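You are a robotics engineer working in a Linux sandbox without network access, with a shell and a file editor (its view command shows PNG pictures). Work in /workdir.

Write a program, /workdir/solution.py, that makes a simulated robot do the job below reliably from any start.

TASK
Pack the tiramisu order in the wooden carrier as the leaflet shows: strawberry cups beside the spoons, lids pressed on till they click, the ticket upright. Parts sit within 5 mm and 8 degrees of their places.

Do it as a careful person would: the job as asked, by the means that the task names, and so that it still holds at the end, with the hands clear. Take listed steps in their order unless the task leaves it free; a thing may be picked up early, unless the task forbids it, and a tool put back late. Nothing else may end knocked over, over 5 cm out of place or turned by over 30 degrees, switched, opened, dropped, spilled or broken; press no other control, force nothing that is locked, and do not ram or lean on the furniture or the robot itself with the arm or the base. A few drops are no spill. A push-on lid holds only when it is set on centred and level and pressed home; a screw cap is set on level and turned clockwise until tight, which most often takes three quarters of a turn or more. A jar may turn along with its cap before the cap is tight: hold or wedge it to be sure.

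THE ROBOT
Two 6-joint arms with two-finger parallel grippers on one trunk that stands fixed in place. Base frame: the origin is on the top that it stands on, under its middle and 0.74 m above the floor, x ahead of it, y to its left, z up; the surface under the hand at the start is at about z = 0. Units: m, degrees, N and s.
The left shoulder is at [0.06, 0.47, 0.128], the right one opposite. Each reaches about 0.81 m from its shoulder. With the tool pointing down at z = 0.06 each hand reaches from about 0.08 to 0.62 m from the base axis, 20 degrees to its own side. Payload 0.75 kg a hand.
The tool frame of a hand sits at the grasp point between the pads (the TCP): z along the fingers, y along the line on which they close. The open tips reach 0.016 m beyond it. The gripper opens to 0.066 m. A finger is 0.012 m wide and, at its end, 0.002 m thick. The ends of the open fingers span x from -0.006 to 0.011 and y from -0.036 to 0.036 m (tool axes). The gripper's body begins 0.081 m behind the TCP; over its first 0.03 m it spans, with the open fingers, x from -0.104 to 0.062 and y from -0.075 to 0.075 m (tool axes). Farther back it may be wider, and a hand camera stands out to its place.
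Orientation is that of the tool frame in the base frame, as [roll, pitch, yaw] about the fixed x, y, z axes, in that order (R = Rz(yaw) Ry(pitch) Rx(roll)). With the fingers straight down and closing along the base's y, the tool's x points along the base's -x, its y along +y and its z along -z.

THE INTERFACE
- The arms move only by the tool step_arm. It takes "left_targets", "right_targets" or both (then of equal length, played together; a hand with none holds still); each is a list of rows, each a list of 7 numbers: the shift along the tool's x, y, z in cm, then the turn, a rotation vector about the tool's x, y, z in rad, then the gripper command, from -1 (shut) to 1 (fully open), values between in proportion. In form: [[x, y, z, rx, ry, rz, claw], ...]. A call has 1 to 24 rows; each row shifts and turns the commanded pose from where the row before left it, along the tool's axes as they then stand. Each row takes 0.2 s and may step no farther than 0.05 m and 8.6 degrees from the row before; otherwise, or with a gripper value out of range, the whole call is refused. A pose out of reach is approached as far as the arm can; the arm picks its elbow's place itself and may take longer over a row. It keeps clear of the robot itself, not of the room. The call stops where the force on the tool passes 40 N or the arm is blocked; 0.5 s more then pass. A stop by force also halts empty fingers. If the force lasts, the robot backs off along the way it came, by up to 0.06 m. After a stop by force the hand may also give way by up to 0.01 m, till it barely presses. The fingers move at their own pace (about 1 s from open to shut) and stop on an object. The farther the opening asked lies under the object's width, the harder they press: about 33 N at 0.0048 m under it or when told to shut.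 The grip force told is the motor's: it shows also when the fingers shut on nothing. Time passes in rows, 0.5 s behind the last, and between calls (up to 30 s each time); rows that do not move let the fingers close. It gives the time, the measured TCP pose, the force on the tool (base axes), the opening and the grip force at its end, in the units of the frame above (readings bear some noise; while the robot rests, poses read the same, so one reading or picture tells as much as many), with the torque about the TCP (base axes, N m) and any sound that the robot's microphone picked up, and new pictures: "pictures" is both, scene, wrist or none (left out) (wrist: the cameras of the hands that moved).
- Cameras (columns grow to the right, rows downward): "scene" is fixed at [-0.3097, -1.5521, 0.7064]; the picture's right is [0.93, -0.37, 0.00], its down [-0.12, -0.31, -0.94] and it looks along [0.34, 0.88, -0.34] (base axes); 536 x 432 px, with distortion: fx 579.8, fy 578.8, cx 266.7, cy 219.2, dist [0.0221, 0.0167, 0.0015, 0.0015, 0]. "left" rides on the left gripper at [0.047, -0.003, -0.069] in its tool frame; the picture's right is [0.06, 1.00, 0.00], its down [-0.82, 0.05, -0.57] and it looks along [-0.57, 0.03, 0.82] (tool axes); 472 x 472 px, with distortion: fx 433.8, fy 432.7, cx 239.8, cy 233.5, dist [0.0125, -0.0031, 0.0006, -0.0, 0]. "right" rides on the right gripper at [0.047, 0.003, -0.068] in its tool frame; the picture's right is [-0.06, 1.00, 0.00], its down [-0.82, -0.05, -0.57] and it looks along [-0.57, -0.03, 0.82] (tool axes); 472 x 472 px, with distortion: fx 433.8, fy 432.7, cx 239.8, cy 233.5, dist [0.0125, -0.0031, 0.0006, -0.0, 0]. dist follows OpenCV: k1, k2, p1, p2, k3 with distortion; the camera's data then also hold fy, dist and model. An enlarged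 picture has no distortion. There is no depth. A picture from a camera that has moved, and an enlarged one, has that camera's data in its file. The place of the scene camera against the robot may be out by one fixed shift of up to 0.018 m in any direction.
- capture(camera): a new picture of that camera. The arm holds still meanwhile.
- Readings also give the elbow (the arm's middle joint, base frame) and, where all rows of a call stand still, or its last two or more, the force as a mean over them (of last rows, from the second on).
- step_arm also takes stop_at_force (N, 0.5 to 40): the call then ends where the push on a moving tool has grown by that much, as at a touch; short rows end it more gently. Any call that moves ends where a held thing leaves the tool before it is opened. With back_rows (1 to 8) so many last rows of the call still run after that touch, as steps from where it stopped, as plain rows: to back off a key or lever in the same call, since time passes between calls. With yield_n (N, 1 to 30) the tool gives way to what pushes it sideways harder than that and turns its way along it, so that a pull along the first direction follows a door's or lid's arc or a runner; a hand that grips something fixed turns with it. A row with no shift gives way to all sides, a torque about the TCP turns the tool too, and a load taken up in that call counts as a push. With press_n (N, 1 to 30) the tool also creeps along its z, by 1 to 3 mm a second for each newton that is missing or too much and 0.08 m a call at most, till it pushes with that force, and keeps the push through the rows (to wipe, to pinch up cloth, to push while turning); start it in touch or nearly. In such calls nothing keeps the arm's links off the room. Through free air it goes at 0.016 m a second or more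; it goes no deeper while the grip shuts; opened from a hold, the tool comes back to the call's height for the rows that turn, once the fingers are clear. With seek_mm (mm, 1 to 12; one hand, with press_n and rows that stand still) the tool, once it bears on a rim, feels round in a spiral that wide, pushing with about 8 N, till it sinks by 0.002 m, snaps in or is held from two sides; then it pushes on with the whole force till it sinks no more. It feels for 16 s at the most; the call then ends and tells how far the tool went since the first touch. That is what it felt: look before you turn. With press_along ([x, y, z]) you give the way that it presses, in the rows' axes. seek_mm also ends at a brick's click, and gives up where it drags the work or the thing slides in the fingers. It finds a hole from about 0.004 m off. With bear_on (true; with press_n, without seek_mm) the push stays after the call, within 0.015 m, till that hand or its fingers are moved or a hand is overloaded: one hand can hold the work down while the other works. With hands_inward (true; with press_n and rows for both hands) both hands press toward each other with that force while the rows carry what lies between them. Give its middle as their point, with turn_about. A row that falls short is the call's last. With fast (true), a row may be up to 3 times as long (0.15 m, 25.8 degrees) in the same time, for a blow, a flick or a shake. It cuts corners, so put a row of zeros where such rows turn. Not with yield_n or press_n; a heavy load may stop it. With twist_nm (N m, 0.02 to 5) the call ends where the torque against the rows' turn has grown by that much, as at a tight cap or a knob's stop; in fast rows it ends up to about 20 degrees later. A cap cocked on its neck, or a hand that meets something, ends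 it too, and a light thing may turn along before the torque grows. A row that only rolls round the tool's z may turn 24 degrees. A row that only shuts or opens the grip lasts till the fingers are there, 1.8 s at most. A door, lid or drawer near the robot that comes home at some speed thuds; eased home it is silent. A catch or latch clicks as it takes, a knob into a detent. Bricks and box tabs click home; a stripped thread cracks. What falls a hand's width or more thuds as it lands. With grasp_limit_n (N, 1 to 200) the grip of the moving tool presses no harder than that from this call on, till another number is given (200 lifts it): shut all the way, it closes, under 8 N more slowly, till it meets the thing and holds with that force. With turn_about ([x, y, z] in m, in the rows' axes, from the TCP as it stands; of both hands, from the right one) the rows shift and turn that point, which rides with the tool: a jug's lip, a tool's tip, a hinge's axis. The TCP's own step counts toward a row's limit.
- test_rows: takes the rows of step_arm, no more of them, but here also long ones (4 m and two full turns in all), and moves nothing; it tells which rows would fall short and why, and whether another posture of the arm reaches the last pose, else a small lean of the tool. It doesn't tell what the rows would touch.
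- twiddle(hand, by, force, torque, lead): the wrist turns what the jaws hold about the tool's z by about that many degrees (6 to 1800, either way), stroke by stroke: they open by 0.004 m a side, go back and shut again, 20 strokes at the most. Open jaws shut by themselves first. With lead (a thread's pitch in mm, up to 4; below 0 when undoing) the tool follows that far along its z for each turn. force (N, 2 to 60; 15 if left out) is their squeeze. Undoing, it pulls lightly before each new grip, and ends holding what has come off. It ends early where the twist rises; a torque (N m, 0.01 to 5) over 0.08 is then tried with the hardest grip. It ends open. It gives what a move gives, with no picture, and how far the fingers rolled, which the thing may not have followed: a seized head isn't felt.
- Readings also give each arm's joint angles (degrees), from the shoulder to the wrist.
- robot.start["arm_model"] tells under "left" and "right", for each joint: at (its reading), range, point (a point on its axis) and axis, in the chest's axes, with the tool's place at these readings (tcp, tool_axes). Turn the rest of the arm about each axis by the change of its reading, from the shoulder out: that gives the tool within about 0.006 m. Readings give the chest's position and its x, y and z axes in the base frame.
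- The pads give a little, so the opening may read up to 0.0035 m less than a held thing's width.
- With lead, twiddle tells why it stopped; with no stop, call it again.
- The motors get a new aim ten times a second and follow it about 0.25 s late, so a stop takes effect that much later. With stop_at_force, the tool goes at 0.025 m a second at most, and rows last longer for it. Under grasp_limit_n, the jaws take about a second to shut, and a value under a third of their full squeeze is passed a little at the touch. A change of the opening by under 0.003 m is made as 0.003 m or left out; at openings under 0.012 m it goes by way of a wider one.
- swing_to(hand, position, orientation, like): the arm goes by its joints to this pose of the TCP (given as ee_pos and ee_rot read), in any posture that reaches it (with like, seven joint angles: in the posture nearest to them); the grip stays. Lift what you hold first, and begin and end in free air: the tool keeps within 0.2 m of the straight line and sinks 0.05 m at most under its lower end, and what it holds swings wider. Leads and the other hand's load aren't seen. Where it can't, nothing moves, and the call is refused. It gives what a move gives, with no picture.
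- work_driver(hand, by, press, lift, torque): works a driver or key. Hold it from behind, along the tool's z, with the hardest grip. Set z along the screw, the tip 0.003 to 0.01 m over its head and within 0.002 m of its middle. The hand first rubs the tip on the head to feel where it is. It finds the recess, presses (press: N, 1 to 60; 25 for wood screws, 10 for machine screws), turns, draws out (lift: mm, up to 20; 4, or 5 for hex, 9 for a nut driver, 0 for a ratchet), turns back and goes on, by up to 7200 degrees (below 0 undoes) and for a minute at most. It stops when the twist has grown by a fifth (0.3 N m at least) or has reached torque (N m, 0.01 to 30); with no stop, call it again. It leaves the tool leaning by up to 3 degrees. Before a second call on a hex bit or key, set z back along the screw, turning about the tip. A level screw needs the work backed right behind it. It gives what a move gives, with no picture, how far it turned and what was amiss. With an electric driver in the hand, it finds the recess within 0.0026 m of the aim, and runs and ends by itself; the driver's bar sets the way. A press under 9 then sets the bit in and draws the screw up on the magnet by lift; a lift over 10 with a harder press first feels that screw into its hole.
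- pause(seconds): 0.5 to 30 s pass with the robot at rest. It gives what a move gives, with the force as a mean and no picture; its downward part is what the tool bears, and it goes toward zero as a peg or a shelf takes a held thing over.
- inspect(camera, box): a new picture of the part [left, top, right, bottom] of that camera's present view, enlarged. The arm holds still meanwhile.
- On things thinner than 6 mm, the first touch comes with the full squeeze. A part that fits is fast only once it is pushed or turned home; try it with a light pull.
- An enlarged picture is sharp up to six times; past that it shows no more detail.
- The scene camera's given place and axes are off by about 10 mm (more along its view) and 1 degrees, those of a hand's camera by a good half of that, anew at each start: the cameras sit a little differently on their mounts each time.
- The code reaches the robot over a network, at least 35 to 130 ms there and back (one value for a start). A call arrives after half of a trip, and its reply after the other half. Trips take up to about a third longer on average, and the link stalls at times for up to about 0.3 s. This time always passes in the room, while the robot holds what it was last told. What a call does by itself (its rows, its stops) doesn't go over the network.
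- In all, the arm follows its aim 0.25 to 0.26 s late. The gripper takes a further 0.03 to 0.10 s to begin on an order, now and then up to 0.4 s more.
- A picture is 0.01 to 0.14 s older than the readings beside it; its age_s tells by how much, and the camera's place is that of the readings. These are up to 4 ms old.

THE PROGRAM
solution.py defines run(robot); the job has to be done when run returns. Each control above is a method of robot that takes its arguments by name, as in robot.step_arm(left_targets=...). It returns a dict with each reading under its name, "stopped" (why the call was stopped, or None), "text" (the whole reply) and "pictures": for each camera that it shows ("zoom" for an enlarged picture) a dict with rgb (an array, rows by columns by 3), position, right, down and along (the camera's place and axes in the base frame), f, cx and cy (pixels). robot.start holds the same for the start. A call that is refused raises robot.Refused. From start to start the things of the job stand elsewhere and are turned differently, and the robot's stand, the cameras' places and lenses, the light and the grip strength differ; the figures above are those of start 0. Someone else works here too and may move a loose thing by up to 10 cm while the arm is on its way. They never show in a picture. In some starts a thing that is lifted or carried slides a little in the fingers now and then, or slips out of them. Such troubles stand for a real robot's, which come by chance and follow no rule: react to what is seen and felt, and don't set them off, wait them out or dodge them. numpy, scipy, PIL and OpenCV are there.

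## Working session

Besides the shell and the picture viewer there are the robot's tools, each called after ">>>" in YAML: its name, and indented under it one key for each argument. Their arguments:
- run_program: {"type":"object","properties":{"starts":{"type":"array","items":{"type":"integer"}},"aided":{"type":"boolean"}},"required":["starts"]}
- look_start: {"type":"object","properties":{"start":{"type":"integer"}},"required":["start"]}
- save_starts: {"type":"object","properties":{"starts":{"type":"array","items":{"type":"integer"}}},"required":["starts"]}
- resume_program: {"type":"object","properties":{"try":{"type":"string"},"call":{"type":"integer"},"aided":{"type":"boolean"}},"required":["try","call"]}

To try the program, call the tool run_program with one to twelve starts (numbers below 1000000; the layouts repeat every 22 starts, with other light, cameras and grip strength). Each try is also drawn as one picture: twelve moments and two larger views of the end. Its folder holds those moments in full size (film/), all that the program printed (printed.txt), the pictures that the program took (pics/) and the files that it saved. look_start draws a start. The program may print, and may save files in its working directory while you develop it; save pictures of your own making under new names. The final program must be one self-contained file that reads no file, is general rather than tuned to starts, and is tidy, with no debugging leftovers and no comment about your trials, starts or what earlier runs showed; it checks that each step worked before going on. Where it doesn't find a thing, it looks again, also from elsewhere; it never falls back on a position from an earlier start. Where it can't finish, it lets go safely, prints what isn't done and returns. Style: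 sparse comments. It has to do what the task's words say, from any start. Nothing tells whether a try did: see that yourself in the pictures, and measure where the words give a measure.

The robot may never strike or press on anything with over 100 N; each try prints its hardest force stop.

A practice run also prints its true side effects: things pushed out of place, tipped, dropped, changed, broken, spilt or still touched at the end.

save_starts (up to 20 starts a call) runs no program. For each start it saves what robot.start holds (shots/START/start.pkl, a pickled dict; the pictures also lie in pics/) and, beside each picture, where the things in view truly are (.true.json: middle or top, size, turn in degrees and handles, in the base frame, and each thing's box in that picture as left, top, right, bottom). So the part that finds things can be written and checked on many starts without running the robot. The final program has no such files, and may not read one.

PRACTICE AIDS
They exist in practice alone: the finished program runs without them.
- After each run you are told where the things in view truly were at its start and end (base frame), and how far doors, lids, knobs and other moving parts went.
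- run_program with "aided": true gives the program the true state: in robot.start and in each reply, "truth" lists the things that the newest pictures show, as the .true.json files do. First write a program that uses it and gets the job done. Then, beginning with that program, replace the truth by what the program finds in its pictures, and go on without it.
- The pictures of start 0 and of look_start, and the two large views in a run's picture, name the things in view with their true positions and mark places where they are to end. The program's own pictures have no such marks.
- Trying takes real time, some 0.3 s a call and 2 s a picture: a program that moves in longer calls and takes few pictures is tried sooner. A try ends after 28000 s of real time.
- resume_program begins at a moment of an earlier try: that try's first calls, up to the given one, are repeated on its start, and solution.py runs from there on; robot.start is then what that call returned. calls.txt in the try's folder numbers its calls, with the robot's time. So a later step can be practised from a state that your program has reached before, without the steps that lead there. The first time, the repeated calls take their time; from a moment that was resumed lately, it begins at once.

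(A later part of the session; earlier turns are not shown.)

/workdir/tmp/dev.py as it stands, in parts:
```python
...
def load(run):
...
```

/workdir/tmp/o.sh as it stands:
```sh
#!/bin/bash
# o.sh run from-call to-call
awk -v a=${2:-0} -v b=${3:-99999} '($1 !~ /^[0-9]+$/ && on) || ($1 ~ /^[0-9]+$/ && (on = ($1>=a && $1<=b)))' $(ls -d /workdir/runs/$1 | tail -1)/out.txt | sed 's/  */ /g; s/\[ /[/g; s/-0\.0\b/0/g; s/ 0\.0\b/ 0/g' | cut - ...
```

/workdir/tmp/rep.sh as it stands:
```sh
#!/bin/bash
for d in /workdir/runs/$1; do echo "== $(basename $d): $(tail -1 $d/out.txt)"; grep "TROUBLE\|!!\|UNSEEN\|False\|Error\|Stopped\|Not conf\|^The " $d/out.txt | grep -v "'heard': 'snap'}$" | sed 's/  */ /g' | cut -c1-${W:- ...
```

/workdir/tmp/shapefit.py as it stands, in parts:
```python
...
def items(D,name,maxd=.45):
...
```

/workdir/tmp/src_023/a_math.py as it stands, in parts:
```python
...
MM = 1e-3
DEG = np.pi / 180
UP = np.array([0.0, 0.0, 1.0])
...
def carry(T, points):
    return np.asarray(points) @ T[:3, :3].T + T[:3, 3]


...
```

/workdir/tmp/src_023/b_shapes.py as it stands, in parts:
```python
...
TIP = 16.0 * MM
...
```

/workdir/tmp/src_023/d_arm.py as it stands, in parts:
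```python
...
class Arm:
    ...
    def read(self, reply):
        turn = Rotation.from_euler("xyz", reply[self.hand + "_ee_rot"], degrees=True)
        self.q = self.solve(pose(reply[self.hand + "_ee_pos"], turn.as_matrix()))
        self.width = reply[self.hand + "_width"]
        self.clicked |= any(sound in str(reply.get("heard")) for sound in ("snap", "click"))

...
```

>>> run_program:
  starts: [10,9,11,12,14,15,19,20]
  aided: true

```text
start 10: the program ran to its end; ended at 1025 s after 753 calls; force stops 0; side effects: none; picture: runs/024_start10/film.png
truly, at the start (base frame, m): wooden dessert carrier middle [0.319, -0.011, 0.02], turned -91.0 degrees; ice pack middle [0.488, 0.473, 0.012], turned 12.0 degrees; card pot holder middle [0.251, 0.264, 0.029], turned 180.0 degrees; coffee tiramisu cup middle [0.109, -0.093, 0.03], turned -162.0 degrees; strawberry tiramisu cup middle [0.268, -0.292, 0.03], turned 105.0 degrees; coffee tiramisu cup middle [0.352, -0.233, 0.03], turned -84.0 degrees; strawberry tiramisu cup middle [0.355, -0.379, 0.03], turned -117.0 degrees; wooden dessert spoon middle [0.502, 0.365, 0.053], turned -90.0 degrees; wooden dessert spoon middle [0.502, 0.325, 0.053], turned -90.0 degrees; wooden dessert spoon middle [0.497, 0.285, 0.053], turned -90.0 degrees; wooden dessert spoon middle [0.503, 0.245, 0.053], turned -90.0 degrees; order ticket middle [0.502, 0.165, 0.049], turned -90.0 degrees; domed lid middle [0.25, -0.413, 0.008], turned -74.0 degrees; domed lid middle [0.325, -0.529, 0.008], turned 36.0 degrees; domed lid middle [0.478, -0.218, 0.008], turned -106.0 degrees; domed lid middle [0.443, -0.327, 0.008], turned 148.0 degrees
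truly, at the end (base frame, m): wooden dessert carrier middle [0.319, -0.011, 0.02], turned -91.0 degrees; ice pack middle [0.311, -0.002, 0.017], turned 89.0 degrees; card pot holder middle [0.312, -0.001, 0.06], turned 89.0 degrees; coffee tiramisu cup middle [0.265, 0.044, 0.035], turned 123.0 degrees; strawberry tiramisu cup middle [0.359, -0.044, 0.035], turned 75.0 degrees; coffee tiramisu cup middle [0.36, 0.042, 0.035], turned -100.0 degrees; strawberry tiramisu cup middle [0.262, -0.043, 0.035], turned -102.0 degrees; wooden dessert spoon middle [0.252, -0.109, 0.055], turned -92.0 degrees; wooden dessert spoon middle [0.369, -0.113, 0.055], turned -91.0 degrees; wooden dessert spoon middle [0.292, -0.111, 0.055], turned -91.0 degrees; wooden dessert spoon middle [0.332, -0.112, 0.055], turned -94.0 degrees; order ticket middle [0.411, -0.003, 0.062], turned -91.0 degrees; domed lid middle [0.359, -0.044, 0.066], turned -61.0 degrees; domed lid middle [0.262, -0.043, 0.066], turned 94.0 degrees; domed lid middle [0.36, 0.042, 0.066], turned -92.0 degrees; domed lid middle [0.265, 0.044, 0.066], turned 163.0 degrees

start 9: the program ran to its end; ended at 1077 s after 754 calls; force stops 0; side effects: none; picture: runs/024_start9/film.png
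truly, at the start (base frame, m): wooden dessert carrier middle [0.321, 0.073, 0.02], turned 178.0 degrees; ice pack middle [0.406, 0.521, 0.012], turned 122.0 degrees; card pot holder middle [0.318, 0.297, 0.029], turned -82.0 degrees; coffee tiramisu cup middle [0.231, -0.09, 0.03], turned 155.0 degrees; strawberry tiramisu cup middle [0.144, -0.165, 0.03], turned 62.0 degrees; coffee tiramisu cup middle [0.347, -0.148, 0.03], turned 6.0 degrees; strawberry tiramisu cup middle [0.308, -0.291, 0.03], turned 128.0 degrees; wooden dessert spoon middle [0.502, 0.465, 0.053], turned -90.0 degrees; wooden dessert spoon middle [0.502, 0.425, 0.053], turned -90.0 degrees; wooden dessert spoon middle [0.497, 0.385, 0.053], turned -90.0 degrees; wooden dessert spoon middle [0.502, 0.345, 0.053], turned -90.0 degrees; order ticket middle [0.501, 0.265, 0.049], turned -90.0 degrees; domed lid middle [0.151, -0.348, 0.008], turned 98.0 degrees; domed lid middle [0.363, -0.391, 0.008], turned 12.0 degrees; domed lid middle [0.457, -0.107, 0.008], turned -111.0 degrees; domed lid middle [0.464, -0.271, 0.008], turned 72.0 degrees
truly, at the end (base frame, m): wooden dessert carrier middle [0.321, 0.073, 0.02], turned 178.0 degrees; ice pack middle [0.331, 0.08, 0.017], turned 178.0 degrees; card pot holder middle [0.331, 0.08, 0.06], turned -2.0 degrees; strawberry tiramisu cup middle [0.288, 0.033, 0.035], turned 59.0 degrees; coffee tiramisu cup middle [0.373, 0.032, 0.035], turned 34.0 degrees; strawberry tiramisu cup middle [0.29, 0.128, 0.035], turned 170.0 degrees; wooden dessert spoon middle [0.22, 0.021, 0.055], turned 177.0 degrees; wooden dessert spoon middle [0.22, 0.061, 0.055], turned 178.0 degrees; wooden dessert spoon middle [0.222, 0.101, 0.055], turned 178.0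 degrees; wooden dessert spoon middle [0.223, 0.141, 0.055], turned 178.0 degrees; order ticket middle [0.328, -0.021, 0.063], turned 178.0 degrees; domed lid middle [0.375, 0.125, 0.066], turned -54.0 degrees; domed lid middle [0.288, 0.033, 0.066], turned 54.0 degrees; domed lid middle [0.29, 0.128, 0.066], turned -40.0 degrees; domed lid middle [0.373, 0.032, 0.066], turned 101.0 degrees

start 11: the program ran to its end; ended at 1379 s after 1008 calls; force stops 0; side effects: none; picture: runs/024_start11/film.png
truly, at the start (base frame, m): wooden dessert carrier middle [0.313, 0.079, 0.02], turned -88.0 degrees; ice pack middle [0.295, 0.536, 0.012], turned 32.0 degrees; card pot holder middle [0.314, 0.343, 0.029], turned -68.0 degrees; coffee tiramisu cup middle [0.194, -0.116, 0.03], turned -59.0 degrees; strawberry tiramisu cup middle [0.073, -0.227, 0.03], turned 42.0 degrees; coffee tiramisu cup middle [0.311, -0.129, 0.03], turned 49.0 degrees; strawberry tiramisu cup middle [0.374, -0.229, 0.03], turned -19.0 degrees; wooden dessert spoon middle [0.502, 0.465, 0.053], turned -90.0 degrees; wooden dessert spoon middle [0.502, 0.425, 0.053], turned -90.0 degrees; wooden dessert spoon middle [0.497, 0.385, 0.053], turned -90.0 degrees; wooden dessert spoon middle [0.502, 0.345, 0.053], turned -90.0 degrees; order ticket middle [0.501, 0.265, 0.049], turned -90.0 degrees; domed lid middle [0.198, -0.294, 0.008], turned 154.0 degrees; domed lid middle [0.295, -0.356, 0.008], turned 145.0 degrees; domed lid middle [0.421, -0.131, 0.008], turned 6.0 degrees; domed lid middle [0.445, -0.321, 0.008], turned -158.0 degrees
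truly, at the end (base frame, m): wooden dessert carrier middle [0.313, 0.08, 0.02], turned -88.0 degrees; card pot holder middle [0.306, 0.09, 0.06], turned -88.0 degrees; coffee tiramisu cup middle [0.352, 0.134, 0.035], turned 19.0 degrees; coffee tiramisu cup middle [0.257, 0.131, 0.035], turned 83.0 degrees; strawberry tiramisu cup middle [0.258, 0.047, 0.035], turned -16.0 degrees; wooden dessert spoon middle [0.368, -0.019, 0.055], turned -87.0 degrees; wooden dessert spoon middle [0.328, -0.02, 0.055], turned -87.0 degrees; wooden dessert spoon middle [0.286, -0.021, 0.055], turned -88.0 degrees; wooden dessert spoon middle [0.252, -0.023, 0.055], turned -88.0 degrees; order ticket middle [0.55, 0.268, 0.017], turned -90.0 degrees; domed lid middle [0.257, 0.131, 0.066], turned -143.0 degrees; domed lid middle [0.356, 0.051, 0.066], turned 102.0 degrees; domed lid middle [0.258, 0.047, 0.066], turned 7.0 degrees; domed lid middle [0.352, 0.134, 0.066], turned 175.0 degrees
Stopped, as the ticket isn't where it was. Not packed: ticket.

start 12: the program ran to its end; ended at 1148 s after 831 calls; force stops 0; side effects: none; picture: runs/024_start12/film.png
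truly, at the start (base frame, m): wooden dessert carrier middle [0.308, 0.069, 0.02], turned -98.0 degrees; ice pack middle [0.393, 0.576, 0.012], turned 10.0 degrees; card pot holder middle [0.291, 0.362, 0.029], turned -95.0 degrees; coffee tiramisu cup middle [0.11, -0.005, 0.03], turned 3.0 degrees; strawberry tiramisu cup middle [0.236, -0.111, 0.03], turned -73.0 degrees; coffee tiramisu cup middle [0.476, -0.049, 0.03], turned -150.0 degrees; strawberry tiramisu cup middle [0.273, -0.267, 0.03], turned 6.0 degrees; wooden dessert spoon middle [0.503, 0.465, 0.053], turned -90.0 degrees; wooden dessert spoon middle [0.503, 0.425, 0.053], turned -90.0 degrees; wooden dessert spoon middle [0.497, 0.385, 0.053], turned -90.0 degrees; wooden dessert spoon middle [0.503, 0.345, 0.053], turned -90.0 degrees; order ticket middle [0.502, 0.265, 0.049], turned -90.0 degrees; domed lid middle [0.198, -0.424, 0.008], turned -161.0 degrees; domed lid middle [0.407, -0.374, 0.008], turned -81.0 degrees; domed lid middle [0.435, -0.183, 0.008], turned -82.0 degrees; domed lid middle [0.499, -0.292, 0.008], turned -82.0 degrees
truly, at the end (base frame, m): wooden dessert carrier middle [0.308, 0.069, 0.02], turned -98.0 degrees; ice pack middle [0.303, 0.079, 0.017], turned -98.0 degrees; card pot holder middle [0.302, 0.081, 0.06], turned -98.0 degrees; coffee tiramisu cup middle [0.356, 0.118, 0.035], turned -20.0 degrees; strawberry tiramisu cup middle [0.248, 0.044, 0.035], turned -157.0 degrees; coffee tiramisu cup middle [0.261, 0.129, 0.035], turned -128.0 degrees; strawberry tiramisu cup middle [0.344, 0.033, 0.035], turned -33.0 degrees; wooden dessert spoon middle [0.349, -0.038, 0.055], turned -98.0 degrees; wooden dessert spoon middle [0.306, -0.032, 0.055],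 turned -97.0 degrees; wooden dessert spoon middle [0.27, -0.027, 0.055], turned -98.0 degrees; order ticket middle [0.404, 0.064, 0.063], turned -98.0 degrees; domed lid middle [0.261, 0.129, 0.066], turned 57.0 degrees; domed lid middle [0.344, 0.033, 0.066], turned 15.0 degrees; domed lid middle [0.356, 0.118, 0.066], turned -134.0 degrees; domed lid middle [0.248, 0.044, 0.066], turned -61.0 degrees; bread tray middle [0.255, -0.81, 0.015], turned -90.0 degrees

start 14: the program ran to its end; ended at 1020 s after 756 calls; force stops 0; side effects: none; picture: runs/024_start14/film.png
truly, at the start (base frame, m): wooden dessert carrier middle [0.369, 0.067, 0.02], turned -94.0 degrees; ice pack middle [0.2, 0.587, 0.012], turned -66.0 degrees; card pot holder middle [0.314, 0.359, 0.029], turned 30.0 degrees; coffee tiramisu cup middle [0.201, -0.056, 0.03], turned 109.0 degrees; coffee tiramisu cup middle [0.388, -0.126, 0.03], turned -2.0 degrees; strawberry tiramisu cup middle [0.204, -0.227, 0.03], turned -86.0 degrees; wooden dessert spoon middle [0.503, 0.465, 0.053], turned -90.0 degrees; wooden dessert spoon middle [0.503, 0.425, 0.053], turned -90.0 degrees; wooden dessert spoon middle [0.497, 0.385, 0.053], turned -90.0 degrees; wooden dessert spoon middle [0.503, 0.345, 0.053], turned -90.0 degrees; order ticket middle [0.502, 0.265, 0.049], turned -90.0 degrees; domed lid middle [0.195, -0.386, 0.008], turned -170.0 degrees; domed lid middle [0.388, -0.363, 0.008], turned -95.0 degrees; domed lid middle [0.46, -0.115, 0.008], turned -87.0 degrees; domed lid middle [0.414, -0.213, 0.008], turned 13.0 degrees; leaflet middle [0.622, -0.064, 0.133], turned -91.0 degrees
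truly, at the end (base frame, m): wooden dessert carrier middle [0.369, 0.067, 0.02], turned -94.0 degrees; ice pack middle [0.363, 0.077, 0.017], turned 86.0 degrees; card pot holder middle [0.362, 0.078, 0.06], turned -94.0 degrees; coffee tiramisu cup middle [0.413, 0.117, 0.035], turned -180.0 degrees; strawberry tiramisu cup middle [0.408, 0.034, 0.035], turned 107.0 degrees; coffee tiramisu cup middle [0.317, 0.124, 0.035], turned -36.0 degrees; strawberry tiramisu cup middle [0.311, 0.039, 0.035], turned -106.0 degrees; wooden dessert spoon middle [0.337, -0.031, 0.055], turned -94.0 degrees; wooden dessert spoon middle [0.293, -0.028, 0.055], turned -94.0 degrees; wooden dessert spoon middle [0.377, -0.034, 0.055], turned -94.0 degrees; wooden dessert spoon middle [0.413, -0.036, 0.055], turned -93.0 degrees; order ticket middle [0.466, 0.071, 0.063], turned -94.0 degrees; domed lid middle [0.408, 0.034, 0.066], turned 66.0 degrees; domed lid middle [0.317, 0.124, 0.066], turned -99.0 degrees; domed lid middle [0.311, 0.039, 0.066], turned -89.0 degrees; domed lid middle [0.413, 0.117, 0.066], turned -51.0 degrees

start 15: the program ran to its end; ended at 1040 s after 753 calls; force stops 0; side effects: none; picture: runs/024_start15/film.png
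truly, at the start (base frame, m): wooden dessert carrier middle [0.377, 0.056, 0.02], turned 79.0 degrees; ice pack middle [0.415, 0.505, 0.012], turned 118.0 degrees; card pot holder middle [0.305, 0.306, 0.029], turned -97.0 degrees; coffee tiramisu cup middle [0.203, -0.064, 0.03], turned -59.0 degrees; strawberry tiramisu cup middle [0.184, -0.16, 0.03], turned -98.0 degrees; coffee tiramisu cup middle [0.334, -0.136, 0.03], turned -26.0 degrees; strawberry tiramisu cup middle [0.341, -0.237, 0.03], turned 51.0 degrees; wooden dessert spoon middle [0.502, 0.465, 0.053], turned -90.0 degrees; wooden dessert spoon middle [0.502, 0.425, 0.053], turned -90.0 degrees; wooden dessert spoon middle [0.497, 0.385, 0.053], turned -90.0 degrees; wooden dessert spoon middle [0.502, 0.345, 0.053], turned -90.0 degrees; order ticket middle [0.501, 0.265, 0.049], turned -90.0 degrees; domed lid middle [0.173, -0.31, 0.008], turned 5.0 degrees; domed lid middle [0.391, -0.391, 0.008], turned 150.0 degrees; domed lid middle [0.455, -0.132, 0.008], turned 76.0 degrees; domed lid middle [0.461, -0.256, 0.008], turned -62.0 degrees
truly, at the end (base frame, m): wooden dessert carrier middle [0.377, 0.056, 0.02], turned 80.0 degrees; card pot holder middle [0.381, 0.045, 0.06], turned -100.0 degrees; coffee tiramisu cup middle [0.326, 0.014, 0.035], turned -114.0 degrees; coffee tiramisu cup middle [0.423, -0.004, 0.035], turned -66.0 degrees; strawberry tiramisu cup middle [0.34, 0.095, 0.035], turned -153.0 degrees; wooden dessert spoon middle [0.345, 0.164, 0.055], turned -101.0 degrees; wooden dessert spoon middle [0.38, 0.157, 0.055], turned -101.0 degrees; wooden dessert spoon middle [0.419, 0.151, 0.055], turned -100.0 degrees; wooden dessert spoon middle [0.462, 0.142, 0.055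], turned -100.0 degrees; order ticket middle [0.282, 0.065, 0.063], turned 79.0 degrees; domed lid middle [0.423, -0.004, 0.066], turned -142.0 degrees; domed lid middle [0.326, 0.014, 0.066], turned 169.0 degrees; domed lid middle [0.34, 0.095, 0.066], turned 63.0 degrees; domed lid middle [0.436, 0.079, 0.066], turned -118.0 degrees

start 19: the program ran to its end; ended at 1263 s after 981 calls; force stops 0; side effects: none; picture: runs/024_start19/film.png
truly, at the start (base frame, m): wooden dessert carrier middle [0.335, 0.094, 0.02], turned -117.0 degrees; ice pack middle [0.293, 0.548, 0.012], turned -177.0 degrees; card pot holder middle [0.259, 0.366, 0.029], turned 170.0 degrees; coffee tiramisu cup middle [0.149, -0.147, 0.03], turned -90.0 degrees; strawberry tiramisu cup middle [0.204, -0.294, 0.03], turned -164.0 degrees; coffee tiramisu cup middle [0.264, -0.107, 0.03], turned -36.0 degrees; strawberry tiramisu cup middle [0.295, -0.215, 0.03], turned 21.0 degrees; wooden dessert spoon middle [0.502, 0.465, 0.053], turned -90.0 degrees; wooden dessert spoon middle [0.502, 0.425, 0.053], turned -90.0 degrees; wooden dessert spoon middle [0.497, 0.385, 0.053], turned -90.0 degrees; wooden dessert spoon middle [0.502, 0.345, 0.053], turned -90.0 degrees; order ticket middle [0.501, 0.265, 0.049], turned -90.0 degrees; domed lid middle [0.198, -0.433, 0.008], turned -91.0 degrees; domed lid middle [0.422, -0.415, 0.008], turned 5.0 degrees; domed lid middle [0.474, -0.147, 0.008], turned 50.0 degrees; domed lid middle [0.567, -0.292, 0.008], turned -51.0 degrees
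truly, at the end (base frame, m): wooden dessert carrier middle [0.336, 0.094, 0.02], turned -117.0 degrees; card pot holder middle [0.334, 0.106, 0.06], turned 63.0 degrees; coffee tiramisu cup middle [0.31, 0.164, 0.035], turned -42.0 degrees; strawberry tiramisu cup middle [0.358, 0.047, 0.035], turned -100.0 degrees; coffee tiramisu cup middle [0.394, 0.123, 0.035], turned 12.0 degrees; strawberry tiramisu cup middle [0.272, 0.092, 0.035], turned 25.0 degrees; wooden dessert spoon middle [0.339, -0.021, 0.055], turned -117.0 degrees; wooden dessert spoon middle [0.303, -0.002, 0.055], turned -117.0 degrees; wooden dessert spoon middle [0.267, 0.015, 0.055], turned 63.0 degrees; wooden dessert spoon middle [0.232, 0.034, 0.055], turned -117.0 degrees; order ticket middle [0.424, 0.06, 0.063], turned -117.0 degrees; domed lid middle [0.394, 0.123, 0.066], turned -178.0 degrees; domed lid middle [0.31, 0.164, 0.066], turned 80.0 degrees; domed lid middle [0.272, 0.092, 0.066], turned 54.0 degrees; domed lid middle [0.358, 0.047, 0.066], turned 29.0 degrees; bread tray middle [0.255, -0.81, 0.015], turned -90.0 degrees

start 20: the program ran to its end; ended at 1046 s after 724 calls; force stops 0; side effects: none; picture: runs/024_start20/film.png
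truly, at the start (base frame, m): wooden dessert carrier middle [0.26, -0.026, 0.02], turned -93.0 degrees; ice pack middle [0.262, 0.482, 0.012], turned -151.0 degrees; card pot holder middle [0.263, 0.243, 0.029], turned -116.0 degrees; coffee tiramisu cup middle [0.043, -0.136, 0.03], turned -123.0 degrees; coffee tiramisu cup middle [0.312, -0.194, 0.03], turned -12.0 degrees; wooden dessert spoon middle [0.453, 0.295, 0.053], turned -90.0 degrees; order ticket middle [0.452, 0.215, 0.049], turned -90.0 degrees; domed lid middle [0.274, -0.341, 0.008], turned -175.0 degrees; domed lid middle [0.38, -0.454, 0.008], turned 85.0 degrees; domed lid middle [0.401, -0.243, 0.008], turned -128.0 degrees; domed lid middle [0.49, -0.372, 0.008], turned -79.0 degrees; leaflet middle [0.568, -0.067, 0.133], turned -86.0 degrees
truly, at the end (base frame, m): wooden dessert carrier middle [0.26, -0.026, 0.02], turned -93.0 degrees; card pot holder middle [0.253, -0.015, 0.06], turned -93.0 degrees; strawberry tiramisu cup middle [0.298, -0.059, 0.035], turned 75.0 degrees; wooden dessert spoon middle [0.19, -0.123, 0.055], turned -94.0 degrees; wooden dessert spoon middle [0.231, -0.124, 0.055], turned -93.0 degrees; wooden dessert spoon middle [0.271, -0.127, 0.055], turned -93.0 degrees; wooden dessert spoon middle [0.311, -0.128, 0.055], turned -92.0 degrees; order ticket middle [0.354, -0.02, 0.063], turned -93.0 degrees; domed lid middle [0.303, 0.025, 0.066], turned 127.0 degrees; domed lid middle [0.298, -0.059, 0.066], turned -65.0 degrees
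```

```bash
cd /workdir; bash tmp/rep.sh '024_*'
```

```text
== 024_start10:  753  1025 end, real 1096 s
 53 101 pick TROUBLE the ice pack isn't where it was
 61 119 pick TROUBLE the ice pack isn't where it was
== 024_start11: 1008  1379 end, real 1544 s
 737 1070 lower -> False
 752 1085 lower -> False
 771 1104 lower -> False
 793 1127 lower -> False
 803 1137 lower -> False
 814 1147 lower -> False
 830 1165 lower -> False
 850 1184 lower -> False
 861 1194 lower -> False
 861 1194 place TROUBLE the ticket won't go in
 989 1341 pick TROUBLE the ticket isn't where it was
 995 1352 pick TROUBLE the ticket isn't where it was
1001 1365 pick TROUBLE the ticket isn't where it was
1007 1376 pick TROUBLE the ticket isn't where it was
1007 1376 pack TROUBLE the ticket isn't where it was
Stopped, as the ticket isn't where it was. Not packed: ticket.
== 024_start12:  831  1148 end, real 1298 s
 191 286 pick TROUBLE the strawberry cup isn't where it was
 632 904 lower -> False
 778 1092 lower -> False
 798 1111 lower -> False
== 024_start14:  756  1020 end, real 1130 s
== 024_start15:  753  1040 end, real 1144 s
== 024_start19:  981  1263 end, real 1470 s
 562 780 lower -> False
 582 798 lower -> False
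 678 915 lower -> False
 689 924 lower -> False
 702 936 lower -> False
 719 954 lower -> False
 730 964 lower -> False
 740 973 lower -> False
 760 994 lower -> False
 774 1007 lower -> False
 793 1024 lower -> False
 793 1024 place TROUBLE the spoon won't go in
 904 1174 lower -> False
 963 1241 lower -> False
== 024_start20:  724  1046 end, real 1115 s
== 024_start9:  754  1077 end, real 1156 s
```

```bash
cd /workdir; W=250 bash tmp/o.sh 024_start11 690 1008 | grep -v "carrie OK.*zzz"
```

```text
 696 1015 descend gate 32: 47.5/0.8 43.4/0.2 36.2/0.8 33.7/0.4 28.7/0.1 26.5/0.1 23.3/0.3 20.0/0.7 13.8/0.3 6.6/0.2 0.2/0.2 [-0.3 -0.1 0.1]
 698 1015 fit#362 r carrie OK 0.94/0.94 249 [-0.3 0.6 0.4 0.1 0.1 -0.1] tru [0.5 4.0 0.4] y1 t0
 698 1015 fit#363 l spoon OK 0.97/0.97 28 [-0.6 -0.3 0.3 -0.9 0.4 0] tru [1.8 3.7 -3.1] y1 t1
 698 1015 fit#364 l carrie OK 0.81/0.81 64 [-0.3 0.1 -0.1 0.1 0 0.1] tru [0.2 4.1 -0.1] y1 t0
 698 1015 fit#365 r spoon OK 0.76/0.76 31 [-0.1 0.2 1.6 0.6 0 0.1] tru [1.5 3.7 -1.1] y1 t1
 698 1015 lower -> True
 701 1019 check spoon 
 701 1019 fit#366 r carrie OK 0.94/0.94 250 [-0.6 0 0.6 0.1 0.1 0] tru [0.1 4.3 0.5] y1 t0
 701 1019 fit#367 r spoon OK 0.93/0.93 67 [-0.9 -0.8 0 -4.7 1.2 0.3] tru [2.2 5.0 0.1] y1 t5
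 701 1019 pack ticket 
 702 1023 pick left ticket tilt 0 w1
 705 1029 fit#368 l ticket OK 0.90/0.90 55 [-0.4 -0.8 0.4 -3.0 0.5 0.1] tru [-2.2 6.2 -0.2] y1 t2
 717 1045 descend gate 22: 33.3/0.3 26.9/0.9 25.1/0.8 21.8/0.7 19.9/0.7 17.4/1.2 14.4/1.2 11.3/1.0 6.2/1.1 -0.4/0.3 [0.1 -0.2 -0.1]
 718 1046 shut 0.6 F 20.9
 720 1048 fit#369 l ticket OK 0.88/0.88 45 [-0.7 -0.1 0 -0.2 0.2 0.2] tru [-2.6 5.9 1.0] y1 t3
 723 1056 fit#370 r carrie OK 0.88/0.88 80 [0.8 -0.7 0.1 -0.1 0 -0.1] tru [-0.5 3.1 0.1] y1 t0
 726 1058 fit#371 r carrie OK 0.88/0.88 89 [0.7 -0.4 -0.1 0 0 0] tru [-0.5 2.9 -0.1] y1 t0
 726 1058 fit#372 l ticket OK 0.69/0.69 35 [-0.7 0.1 -0.7 0.1 0.4 0.1] tru [0.0 5.0 -1.5] y1 t0
 726 1058 fit#373 l ticket OK 0.72/0.72 43 [8.0 2.4 0.2 1.6 -5.6 -0.2] tru [1.4 0.7 -0.9] y1 t0
 726 1058 fit#374 l carrie OK 0.91/0.91 31 [0.0 -0.4 0.3 0 0 0] tru [-0.6 3.3 0.3] y1 t0
 726 1058 fit#375 r ticket OK 1.00/1.00 71 [1.0 -0.1 1.8 0 -1.0 0] tru [0.1 4.2 -0.2] y1 t0
 736 1069 descend gate 20: 33.5/0.7 29.8/0.8 25.2/0.7 24.0/0.5 23.2/1.7 21.1/1.6 20.1/1.2!-3 20.1/0.4 20.1/0.8 19.9/0.9!3 19.8/1.9!4 [0.5 0.4 -0.1]
 737 1070 lower -> False
 739 1070 fit#376 r carrie OK 0.92/0.92 82 [-0.1 -0.2 0.1 0 0.1 0] tru [-0.5 3.4 0.1] y1 t0
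 739 1070 fit#377 l ticket BAD 0.47/0.47 24 [-1.0 0.4 -0.5 0.2 1.1 -0.1] tru [-0.2 5.1 -1.7] y1 t1
 739 1070 fit#378 l ticket OK 0.84/0.84 47 [4.0 2.3 1.3 1.6 -1.9 -0.2] tru [0.9 2.2 0] y1 t1
 739 1070 fit#379 l carrie OK 1.00/1.00 33 [-0.1 -0.5 0.1 0 0 -0.1] tru [-0.9 3.4 0.1] y1 t0
 739 1070 fit#380 r ticket OK 0.78/0.80 54 [-4.5 -0.4 1.4 0.1 2.2 0.2] tru [0.6 5.0 1.3] y2 t1
 751 1084 descend gate 20: 28.6/3.1!-5 30.5/0.8 25.6/0.9 26.2/1.8 22.3/1.5 26.2/1.7 25.8/1.6 21.9/1.1 24.9/2.2 21.3/2.6 21.2/0.5 21.0/0.4 20.8/1.4!3 [0.4 0.1 0]
 752 1085 lower -> False
 754 1085 fit#381 r carrie OK 0.91/0.91 90 [0.3 0.1 0.2 0 0.1 0] tru [-0.3 3.0 0.2] y1 t0
 754 1085 fit#382 l ticket OK 0.89/0.89 51 [0.1 0.1 -0.2 0.1 -0.1 -0.1] tru [0.5 2.1 -0.8] y1 t2
 754 1085 fit#383 l carrie BAD 0.34/0.34 12 [0.1 -0.1 0 0 0 0.1] tru [-0.4 3.1 0] y1 t0
 754 1085 fit#384 r ticket OK 0.93/0.93 64 [-5.1 -1.3 0.2 -0.2 3.0 0.1] tru [-0.8 4.6 -0.5] y1 t2
 770 1102 descend gate 20: 30.7/2.3 27.0/2.0 24.7/0.9 24.9/0.6 21.7/1.0 26.0/1.8 23.0/1.1 24.9/1.5 22.3/0.6 26.3/2.9 23.2/1.7 23.1/1.0 23.3/1.1 19.4/1.2 19.2/1.3 19.5/1.4 19.5/1.4!4 [-0.2 0.1 0]
 771 1104 lower -> False
 774 1107 fit#385 r carrie OK 0.94/0.94 103 [-1.0 -0.2 0.5 0 0.2 0.1] tru [-0.5 4.1 0.5] y1 t0
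 777 1109 fit#386 r carrie OK 0.85/0.85 93 [-0.1 -0.2 0.1 0 0.1 0.1] tru [-0.6 3.7 0.1] y1 t0
 777 1109 fit#387 l ticket OK 0.93/0.93 53 [0.5 0 -0.2 0 -0.2 0] tru [0.3 1.7 -0.9] y1 t3
 777 1109 fit#388 l carrie BAD 0.92/0.92 12 [0.1 -0.2 0.1 0 0 0] tru [-0.6 3.5 0.1] y1 t0
 777 1109 fit#389 r ticket OK 0.78/0.78 56 [-7.4 -0.3 2.4 0.1 4.0 0.3] tru [-0.3 6.1 1.3] y1 t3
 792 1126 descend gate 20: 34.2/9.0 27.9/1.4 26.0/0.8 25.2/0.7 25.3/0.7 23.7/0.6 21.8/1.6 25.4/1.4 21.6/2.8 28.0/4.2 24.6/3.9 25.3/2.8 24.9/1.6 21.3/3.3 20.9/1.4 20.9/0.8!4 [-0.2 -0.1 -0.1]
 793 1127 lower -> False
 795 1127 fit#390 r carrie OK 0.90/0.90 95 [-0.2 -0.2 0.2 0 0.1 0] tru [-0.7 3.8 0.2] y1 t0
 795 1127 fit#391 l ticket OK 0.88/0.88 51 [-0.1 0.1 -0.4 0 0.3 -0.1] tru [0.7 0.7 -1.2] y1 t2
 795 1127 fit#392 l carrie BAD 0.35/0.35 12 [0.0 0 0.2 0 0 0] tru [-0.6 3.6 0.2] y1 t0
 795 1127 fit#393 r ticket OK 0.93/0.94 65 [-7.6 -1.8 1.2 -0.2 4.9 0.2] tru [-1.3 4.6 -0.1] y1 t2
 802 1135 descend gate 20: 31.5/2.4 26.4/0.5 24.9/0.4 22.6/0.6 21.0/0.7 20.2/2.1 19.9/1.9!3 19.9/1.7!4 [0.3 0.3 0]
 803 1137 lower -> False
 805 1137 fit#394 r carrie OK 0.88/0.88 93 [-0.2 -0.2 0.2 0 0.1 0] tru [-0.8 3.9 0.2] y1 t0
 805 1137 fit#395 l ticket OK 0.82/0.82 47 [-0.3 0 -0.3 0 0.3 -0.1] tru [1.1 0.5 -1.1] y1 t1
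 805 1137 fit#396 l carrie BAD 0.34/0.34 12 [0.0 0 0.2 0 0 0] tru [-0.7 3.7 0.2] y1 t0
 805 1137 fit#397 r ticket OK 0.91/0.91 60 [-9.2 -1.7 1.9 -0.1 6.0 0.3] tru [-0.8 5.4 0.4] y1 t1
 813 1145 descend gate 20: 30.5/3.8 28.2/1.2 26.8/0.2 22.5/0.6 21.0/0.3 20.0/1.3 19.8/1.4 19.8/1.8!4 19.8/2.3!5 [0.4 0.4 0.1]
 814 1147 lower -> False
 817 1151 fit#398 r carrie OK 0.95/0.95 77 [0.3 0.6 -0.1 0.1 0.1 0] tru [-0.1 3.5 -0.1] y1 t0
 820 1152 fit#399 r carrie OK 0.96/0.96 82 [0.2 0.4 0 0.1 0 0] tru [0 3.5 0] y1 t0
 820 1152 fit#400 l ticket OK 0.82/0.82 47 [-0.4 0.1 0 0 0.1 -0.1] tru [0.7 0.6 -1.7] y1 t7
 820 1152 fit#401 l carrie BAD 1.00/1.00 13 [0.1 -0.2 0.2 0 0 0] tru [-0.4 3.5 0.2] y1 t0
 820 1152 fit#402 r ticket OK 0.86/0.86 57 [-11.3 -0.2 3.7 0 7.6 0.3] tru [0.5 5.2 1.7] y1 t7
 829 1163 descend gate 20: 34.4/17.0 30.1/2.5 27.0/0.3 24.3/0.6 21.9/0.4 21.7/0.6 21.3/1.9 21.2/1.5 21.1/1.5!4 21.0/0.8!5 [0.3 0 0.1]
 830 1165 lower -> False
 832 1165 fit#403 r carrie OK 0.93/0.93 83 [0.2 -0.2 -0.3 0 0 0.1] tru [-0.5 3.4 -0.3] y1 t0
 832 1165 fit#404 l ticket OK 0.84/0.84 47 [-1.0 0.1 0.2 0 0.6 -0.2] tru [0.7 -0.1 -1.4] y1 t2
 832 1165 fit#405 l carrie BAD 0.48/0.48 20 [0.3 -0.7 0.2 -0.1 0 0] tru [-1.0 3.2 0.2] y1 t0
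 832 1165 fit#406 r ticket OK 0.94/0.95 58 [-10.9 -0.3 3.2 -0.1 7.4 0.4] tru [0.7 5.8 0.4] y1 t2
 849 1183 descend gate 20: 31.8/4.9 25.8/2.0 24.9/2.8 23.9/2.2 24.1/1.0 24.5/1.8 24.9/1.2 25.1/1.0 24.8/2.6 24.7/1.2 24.4/1.4 26.2/2.6 22.0/1.4 21.5/1.4 20.6/1.1 20.6/1.0!3 20.5/0.6!4 20.5/0.9!6 [0.2 0.3 -0.1]
 850 1184 lower -> False
 852 1184 fit#407 r carrie OK 0.94/0.94 81 [0.1 0.4 0.1 0.1 0 0] tru [0 3.4 0.1] y1 t0
 852 1184 fit#408 l ticket OK 0.79/0.79 45 [-0.1 0 -0.2 0 0 0.1] tru [1.6 0.3 -2.1] y1 t2
 852 1184 fit#409 l carrie BAD 1.00/1.00 14 [0.2 -0.4 0.3 0 0 0] tru [-0.6 3.2 0.3] y1 t0
 852 1184 fit#410 r ticket OK 0.98/1.00 55 [-11.8 -0.3 4.4 -0.1 8.9 0.4] tru [0.7 6.1 1.0] y1 t2
 860 1193 descend gate 20: 26.8/2.0 22.2/1.4 22.8/0.5 23.0/1.0 23.0/0.6 22.1/1.2 22.4/0.2 22.2/0.3 22.0/0.9!3 [0.2 0.3 -0.1]
 861 1194 lower -> False
 861 1194 place TROUBLE the ticket won't go in
 861 1194 recover 
 861 1194 put_back left
 863 1197 fit#411 l ticket OK 0.75/0.75 42 [-0.6 0.1 -0.1 0 0.3 -0.1] tru [-1.8 1.8 -1.3] y1 t9
 863 1197 fit#412 l ticket OK 0.76/0.76 44 [5.5 -0.1 -4.8 -0.2 -0.3 -0.1] tru [-1.8 -3.9 -5.9] y1 t9
 870 1205 descend gate 20: 34.5/2.9 28.9/0.7!-3 26.5/1.1 26.4/2.1 25.7/2.8 25.8/2.1 25.7/1.9 [0.0 0 0]
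 883 1219 descend gate 20: 29.8/3.4 25.7/1.5!-3 25.7/1.2 25.6/0.9 25.5/1.5 25.5/1.1 25.3/1.1 25.2/0.4 25.0/1.1 24.9/1.1!3 24.6/1.0!3 24.4/1.5!4 24.4/1.5!4 [-0.1 0.2 0]
 899 1236 descend gate 20: 29.6/2.5!-4 25.9/2.7!-4 25.4/1.0!-4 24.7/0.6!-3 24.6/0.2 24.1/1.6 23.4/1.9 23.3/1.9 23.3/1.7 23.6/0.7 21.8/2.7 21.9/1.3 23.4/2.1 24.0/1.0 22.3/0.3 21.7/2.3 [0.1 0.5 -0.1]
 915 1253 descend gate 20: 34.6/2.5 28.1/1.9 25.7/2.1 25.2/1.1 24.8/1.5 23.1/0.5 21.8/1.2 21.9/1.4 23.7/1.1 22.5/0.8 22.8/1.0 22.9/0.3 21.5/0.3 21.5/0.3 21.5/0.3!4 21.7/1.7!6 [0.1 0.6 0]
 931 1270 descend gate 20: 25.6/1.1 22.3/2.6 22.5/2.3!-3 22.8/1.8!-3 23.5/1.5!-3 24.1/0.1 21.9/0.6 21.9/0.5 21.8/1.4 21.9/1.3!3 25.0/1.5 22.1/1.0 22.5/0.1 21.8/1.7 22.1/2.1 21.7/0.8!3 [0.1 0.2 0.2]
 949 1290 descend gate 20: 33.3/1.6 28.4/0.4!-4 24.9/1.1!-3 24.7/0.5 23.1/0.7 21.9/0.9 24.8/1.3 23.2/1.0 22.2/1.2 24.0/0.9 22.0/0.2 21.6/0.9 23.3/1.3 23.7/1.3 24.3/0.6 21.6/0.5 21.6/0.5 21.7/1.7!4 [0.1 0.5 0]
 961 1302 descend gate 20: 27.4/2.0!-3 27.2/1.2 25.8/0.7 23.9/0.8 23.5/0.7 21.7/0.3 21.5/1.4 22.5/0.9 22.6/1.0 23.5/0.4 21.8/0.5 21.6/1.5!4 [0.1 0.4 0.1]
 979 1321 descend gate 20: 31.3/1.6!-4 28.6/1.5!-3 27.3/0.5 24.3/0.8 23.8/1.3 22.3/0.2 21.6/0.9 22.0/0.6 21.5/0.7 21.5/1.6 21.9/1.2 22.2/1.2 23.9/0.8 25.1/1.3 22.6/0.6 21.6/1.1 21.7/1.2!4 21.8/1.0!6 [0.2 0.5 0.3]
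 981 1325 search carrier
 985 1332 fit#413 l carrie OK 1.00/1.00 375 [-0.3 -0.5 -0.2 0 0.2 0] tru [-0.7 3.7 -0.2] y1 t0
 985 1332 search -> True
 985 1332 search rack
 987 1337 fit#414 l rack OK 0.90/0.90 132 [0.8 -0.3 0.7 0 -0.1 0] 
 987 1337 search -> True
 987 1337 pick left ticket tilt 0 w1
 989 1341 fit#415 l ticket BAD 0.05/0.28 3 [0.2 0.3 0 -0.8 -0.1 0.2] tru [-51.7 3.2 31.5] y1 t112
 989 1341 pick TROUBLE the ticket isn't where it was
 989 1341 recover 
 989 1341 search carrier
 991 1345 fit#416 l carrie OK 1.00/1.00 318 [0.7 0.9 0.4 0.3 0.1 0] tru [0.1 3.0 0.4] y1 t0
 991 1345 search -> True
 991 1345 search rack
 993 1349 fit#417 l rack OK 0.87/0.87 126 [0.6 0.8 1.1 0 -0.1 0.1] 
 993 1349 search -> True
 993 1349 pick left ticket tilt 0 w1
 995 1352 fit#418 l ticket BAD 0.00/0.21 0 [0.2 -0.1 0 0.2 0 -0.2] tru [-52.1 3.9 31.5] y1 t112
 995 1352 pick TROUBLE the ticket isn't where it was
 995 1352 recover 
 995 1352 search carrier
 997 1356 fit#419 l carrie OK 1.00/1.00 264 [-0.1 0.2 0.5 0.3 0.1 0.1] tru [0.1 3.1 0.5] y1 t0
 997 1356 search -> True
 997 1356 search rack
 999 1359 fit#420 l rack OK 0.91/0.91 134 [-0.4 0.1 0.8 0 0 0] 
 999 1359 search -> True
 999 1359 pick left ticket tilt 0 w1
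1001 1365 fit#421 l ticket BAD 0.02/0.36 1 [-0.5 -0.8 0 -0.6 -0.1 -0.1] tru [-52.6 4.7 31.5] y1 t112
1001 1365 pick TROUBLE the ticket isn't where it was
1001 1365 recover 
1001 1365 search carrier
1003 1368 fit#422 l carrie OK 1.00/1.00 328 [-0.1 0.4 0.3 0.3 0.1 -0.1] tru [0.4 3.2 0.3] y1 t0
1003 1368 search -> True
1003 1368 search rack
1005 1372 fit#423 l rack OK 0.88/0.88 128 [0.3 -0.2 1.1 0 -0.1 -0.1] 
1005 1372 search -> True
1005 1372 pick left ticket tilt 32 w1
1007 1376 fit#424 l ticket BAD 0.00/0.11 0 [0.1 0.1 0.1 -0.7 0 -0.3] tru [-51.4 3.9 31.6] y1 t112
1007 1376 pick TROUBLE the ticket isn't where it was
1007 1376 pack TROUBLE the ticket isn't where it was
Stopped, as the ticket isn't where it was. Not packed: ticket.
1008 1379 end, real 1544 s
```

```bash
cd /workdir; python3 tmp/fv.py 024_start11 369z 372z 373z 375z 378z 380z && echo done
```

```text
369 ticket 0.88 45 [-0.71 -0.1   0.03 -0.19  0.16  0.17] [3.53 0.12 2.58 0.12 2.55 0.18]
372 ticket 0.69 35 [-0.72  0.09 -0.7   0.06  0.42  0.13] [4.99 0.12 2.48 0.14 3.74 0.32]
373 ticket 0.72 43 [ 8.04  2.4   0.17  1.64 -5.58 -0.18] [3.41 0.14 1.4  0.13 2.85 0.3 ]
375 ticket 1.00 71 [ 1.03 -0.06  1.81 -0.01 -1.03  0.02] [0.41 0.62 0.51 0.38 0.34 0.42]
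378 ticket 0.84 47 [ 4.05  2.32  1.32  1.6  -1.93 -0.25] [9.19 0.15 2.89 0.11 7.33 0.23]
380 ticket 0.78 54 [-4.53 -0.4   1.36  0.12  2.17  0.21] [0.47 0.64 0.66 0.44 0.43 0.4 ]
done
```

View /workdir/tmp/m.png

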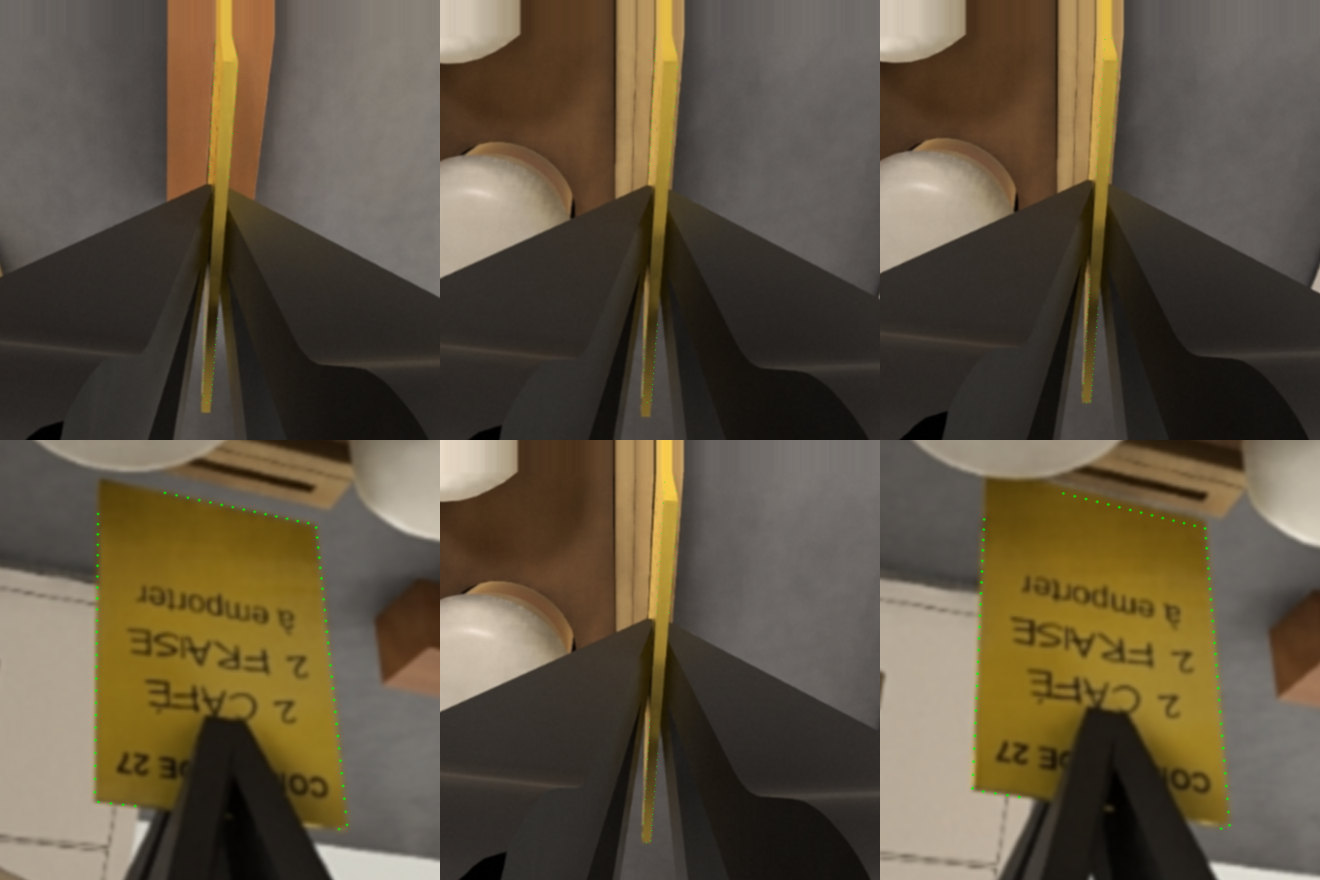

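```bash
cd /workdir; cat > tmp/t30.py <<'E'
exec(open('/workdir/tmp/fv.py').read().split("if __name__")[0])
import os
for d in sorted(glob.glob('runs/02[34]_*')):
    F=pickle.load(open(d+'/fits.pkl','rb')); rows={}
    for n,r in enumerate(F):
        if r['kind'] in('spoon','ticket') and r['width']<0.004 and r['width']>0.0001:
            G=r['mount']@r['M']
            pad=np.array([2*MM,0,TIP-9*MM])
            if np.linalg.norm(carry(G,UP*0.08)-pad)>0.03: continue
            nrm=G[:3,0 if r['kind']=='spoon' else 1]; nrm=nrm*np.sign(nrm[1])
            y=nrm@(G[:3,3]-pad)/nrm[1]
            rows.setdefault(r['hand'][0]+r['kind'][0],[]).append((y*1e3,nrm[2]/DEG,nrm[0]/DEG,G[1,3]*1e3,r['support']))
    for k,v in rows.items():
        v=np.array(v); print(d[5:],k,len(v),'med y,rx,rz,tip',np.median(v[:,:4],0).round(1),'| tips',' '.join('%.1f'%a[3]+('' if a[4]>.75 else '?') for a in v[:22]))
E
python3 tmp/t30.py
```

```text
023_start13 lt 4 med y,rx,rz,tip [-0.  -0.   0.2 -0. ] | tips 0.0 -0.1 0.0 -0.1
023_start16 ls 18 med y,rx,rz,tip [ 0.1  0.1 -0.4 -0.1] | tips -0.1 0.0? -0.1? 0.2 -0.2 -0.0? -0.0? 0.8 -0.1 -0.1? -0.1? -0.3? -0.4? 0.4 -0.3 -0.2? -0.2 0.7
023_start16 lt 3 med y,rx,rz,tip [ 0.2  0.3 -0.1 -0.1] | tips -0.1 -0.1 -0.5
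023_start17 rs 9 med y,rx,rz,tip [-0.  -0.1  0.1  0.1] | tips 0.1 0.1 -0.5 0.1 0.1 0.3 0.1 0.0 0.2
023_start17 lt 5 med y,rx,rz,tip [ 0.1  0.2 -0.1 -0.1] | tips -0.1 -0.1 -0.1 -0.1 0.0
023_start18 lt 3 med y,rx,rz,tip [ 0.1  0.1  0.1 -0.1] | tips -0.1? -0.1 -1.1
023_start24 ls 13 med y,rx,rz,tip [ 0.  -0.5 -0.2  0.7] | tips 0.9? 0.8 0.7 1.4 0.7 0.9? 1.7? -0.0 0.3 0.4 0.2 0.3? 0.8?
023_start24 lt 3 med y,rx,rz,tip [-0.  -0.1  0.1  0. ] | tips 0.1 0.0 0.0
024_start10 lt 3 med y,rx,rz,tip [ 0.2  0.6 -0.2 -0.4] | tips -0.4 -0.4 -1.1
024_start11 ls 14 med y,rx,rz,tip [ 0.  -0.3 -0.5  0.6] | tips 1.0 1.0 1.6 0.7 0.7? 0.7? 1.4 -0.2 -0.1 -0.0? 0.0 -0.1? -0.1? 0.5
024_start11 lt 14 med y,rx,rz,tip [ 0.5 -1.7 -0.   2.7] | tips 0.1 0.2? 2.5? 0.6? 2.6 2.7 2.6 2.7 2.8 2.9 3.0 3.0 3.1? 3.0
024_start12 ls 14 med y,rx,rz,tip [ 0.  -0.2 -0.3  0.3] | tips 0.2 0.0 0.5 1.0 1.0 0.7 1.0 0.3 0.1 0.4? 0.3? 0.1 -0.0 0.1
024_start12 lt 5 med y,rx,rz,tip [-0.  -0.   0.2 -0. ] | tips -0.0 -0.0? -0.0 -0.0 -0.2
024_start14 ls 15 med y,rx,rz,tip [ 0.1 -0.9 -0.1  1.2] | tips 1.0 1.2 0.6 1.2 1.2? 1.2? 1.2? 1.2? 1.1 1.3 1.3? 1.3? -0.1 -0.0 0.4?
024_start14 lt 4 med y,rx,rz,tip [ 0.   0.1  0.2 -0.2] | tips -0.2 -0.2 -0.5? -0.1?
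024_start15 ls 13 med y,rx,rz,tip [ 0.  -0.1  0.1  0.1] | tips 0.3? 0.2 0.1? 0.1 0.1 0.1 0.0 0.2? 0.2? 0.1? 0.1 0.4 0.2
024_start15 lt 3 med y,rx,rz,tip [-0.1  0.2  0.  -0.3] | tips -0.3 -0.3 -0.4
024_start19 ls 41 med y,rx,rz,tip [ 0.   0.1  0.2 -0. ] | tips -0.2 -0.2? -0.3? -0.4? -0.4? -0.2 0.2 -0.2 -0.1 -0.1 -0.2? -0.2? 0.1 0.1? -0.5? 0.1? 0.1? 0.5? -2.0? 0.5? 0.5? 1.0?
024_start19 lt 4 med y,rx,rz,tip [ 0.1  0.1 -0.  -0. ] | tips 0.2 0.0? -0.1? -0.3?
024_start20 lt 3 med y,rx,rz,tip [-0.1 -0.2  0.2  0.1] | tips 0.2 0.1 0.0?
024_start9 ls 14 med y,rx,rz,tip [ 0.1 -0.   0.5  0.1] | tips 0.4 0.3 0.1 0.4 0.3? 0.3 -0.1? -0.9? -0.1 0.1 -1.0 0.4 0.2 0.0
024_start9 lt 3 med y,rx,rz,tip [ 0.1  0.2 -0.3  0. ] | tips 0.0 0.2 -0.1
```

```bash
cd /workdir; cat > tmp/t31.py <<'E'
exec(open('/workdir/tmp/fv.py').read().split("if __name__")[0])
F=pickle.load(open(sorted(glob.glob('runs/'+sys.argv[1]))[-1]+'/fits.pkl','rb'))
for n,r in enumerate(F):
    if r['kind'] in('spoon','ticket') and r['width']<0.004 and r['width']>0.0001:
        G=r['mount']@r['M']; print(n,r['kind'][0],'%.1f/%.2f'%(G[1,3]*1e3,r['support']),end=' | ')
E
python3 tmp/t31.py 024_start14; echo;  python3 tmp/t31.py 024_start19
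```

```text
316 s 1.0/0.92 | 319 s 1.2/0.97 | 323 s 0.6/0.93 | 329 s 1.2/1.00 | 332 s 1.2/0.00 | 333 s 1.2/0.00 | 337 s 1.2/0.00 | 338 s 1.2/0.00 | 344 s 1.1/0.96 | 347 s 1.3/0.91 | 351 s 1.3/0.00 | 352 s 1.3/0.00 | 358 s -0.1/0.90 | 361 s -0.0/0.95 | 365 s 0.4/0.73 | 366 s 3.3/0.00 | 372 t -0.2/0.76 | 375 t -0.2/0.88 | 379 t -0.5/0.63 | 380 t -0.1/0.57 | 
329 s -0.2/0.93 | 332 s -0.2/0.74 | 333 s -0.3/0.74 | 337 s -0.4/0.71 | 338 s -0.4/0.69 | 342 s -0.2/0.84 | 346 s 0.2/0.85 | 352 s -0.2/0.84 | 355 s -0.1/0.77 | 359 s -0.1/0.80 | 365 s -0.2/0.69 | 368 s -0.2/0.30 | 369 s 0.1/0.89 | 373 s 0.1/0.10 | 374 s -0.5/0.00 | 378 s 0.1/0.00 | 379 s 0.1/0.00 | 384 s 0.5/0.73 | 385 s -2.0/0.00 | 389 s 0.5/0.00 | 390 s 0.5/0.00 | 394 s 1.0/0.50 | 395 s 0.6/0.36 | 400 s 0.5/0.83 | 404 s 0.9/0.80 | 408 s 0.9/0.00 | 409 s 0.9/0.00 | 412 s 0.5/0.62 | 413 s -0.2/0.82 | 417 s -0.1/0.66 | 420 s 0.4/0.54 | 421 s 0.3/0.48 | 425 s -0.5/0.68 | 426 s 10.2/0.00 | 432 s -0.1/0.71 | 433 s -0.2/0.68 | 436 s -0.0/0.43 | 437 s -4.9/0.00 | 441 s 0.0/0.61 | 442 s -4.4/0.00 | 446 s -0.0/0.75 | 447 s -0.0/0.78 | 453 t 0.2/0.98 | 456 t 0.0/0.31 | 460 t -0.1/0.29 | 464 t -0.3/0.31 | 
```

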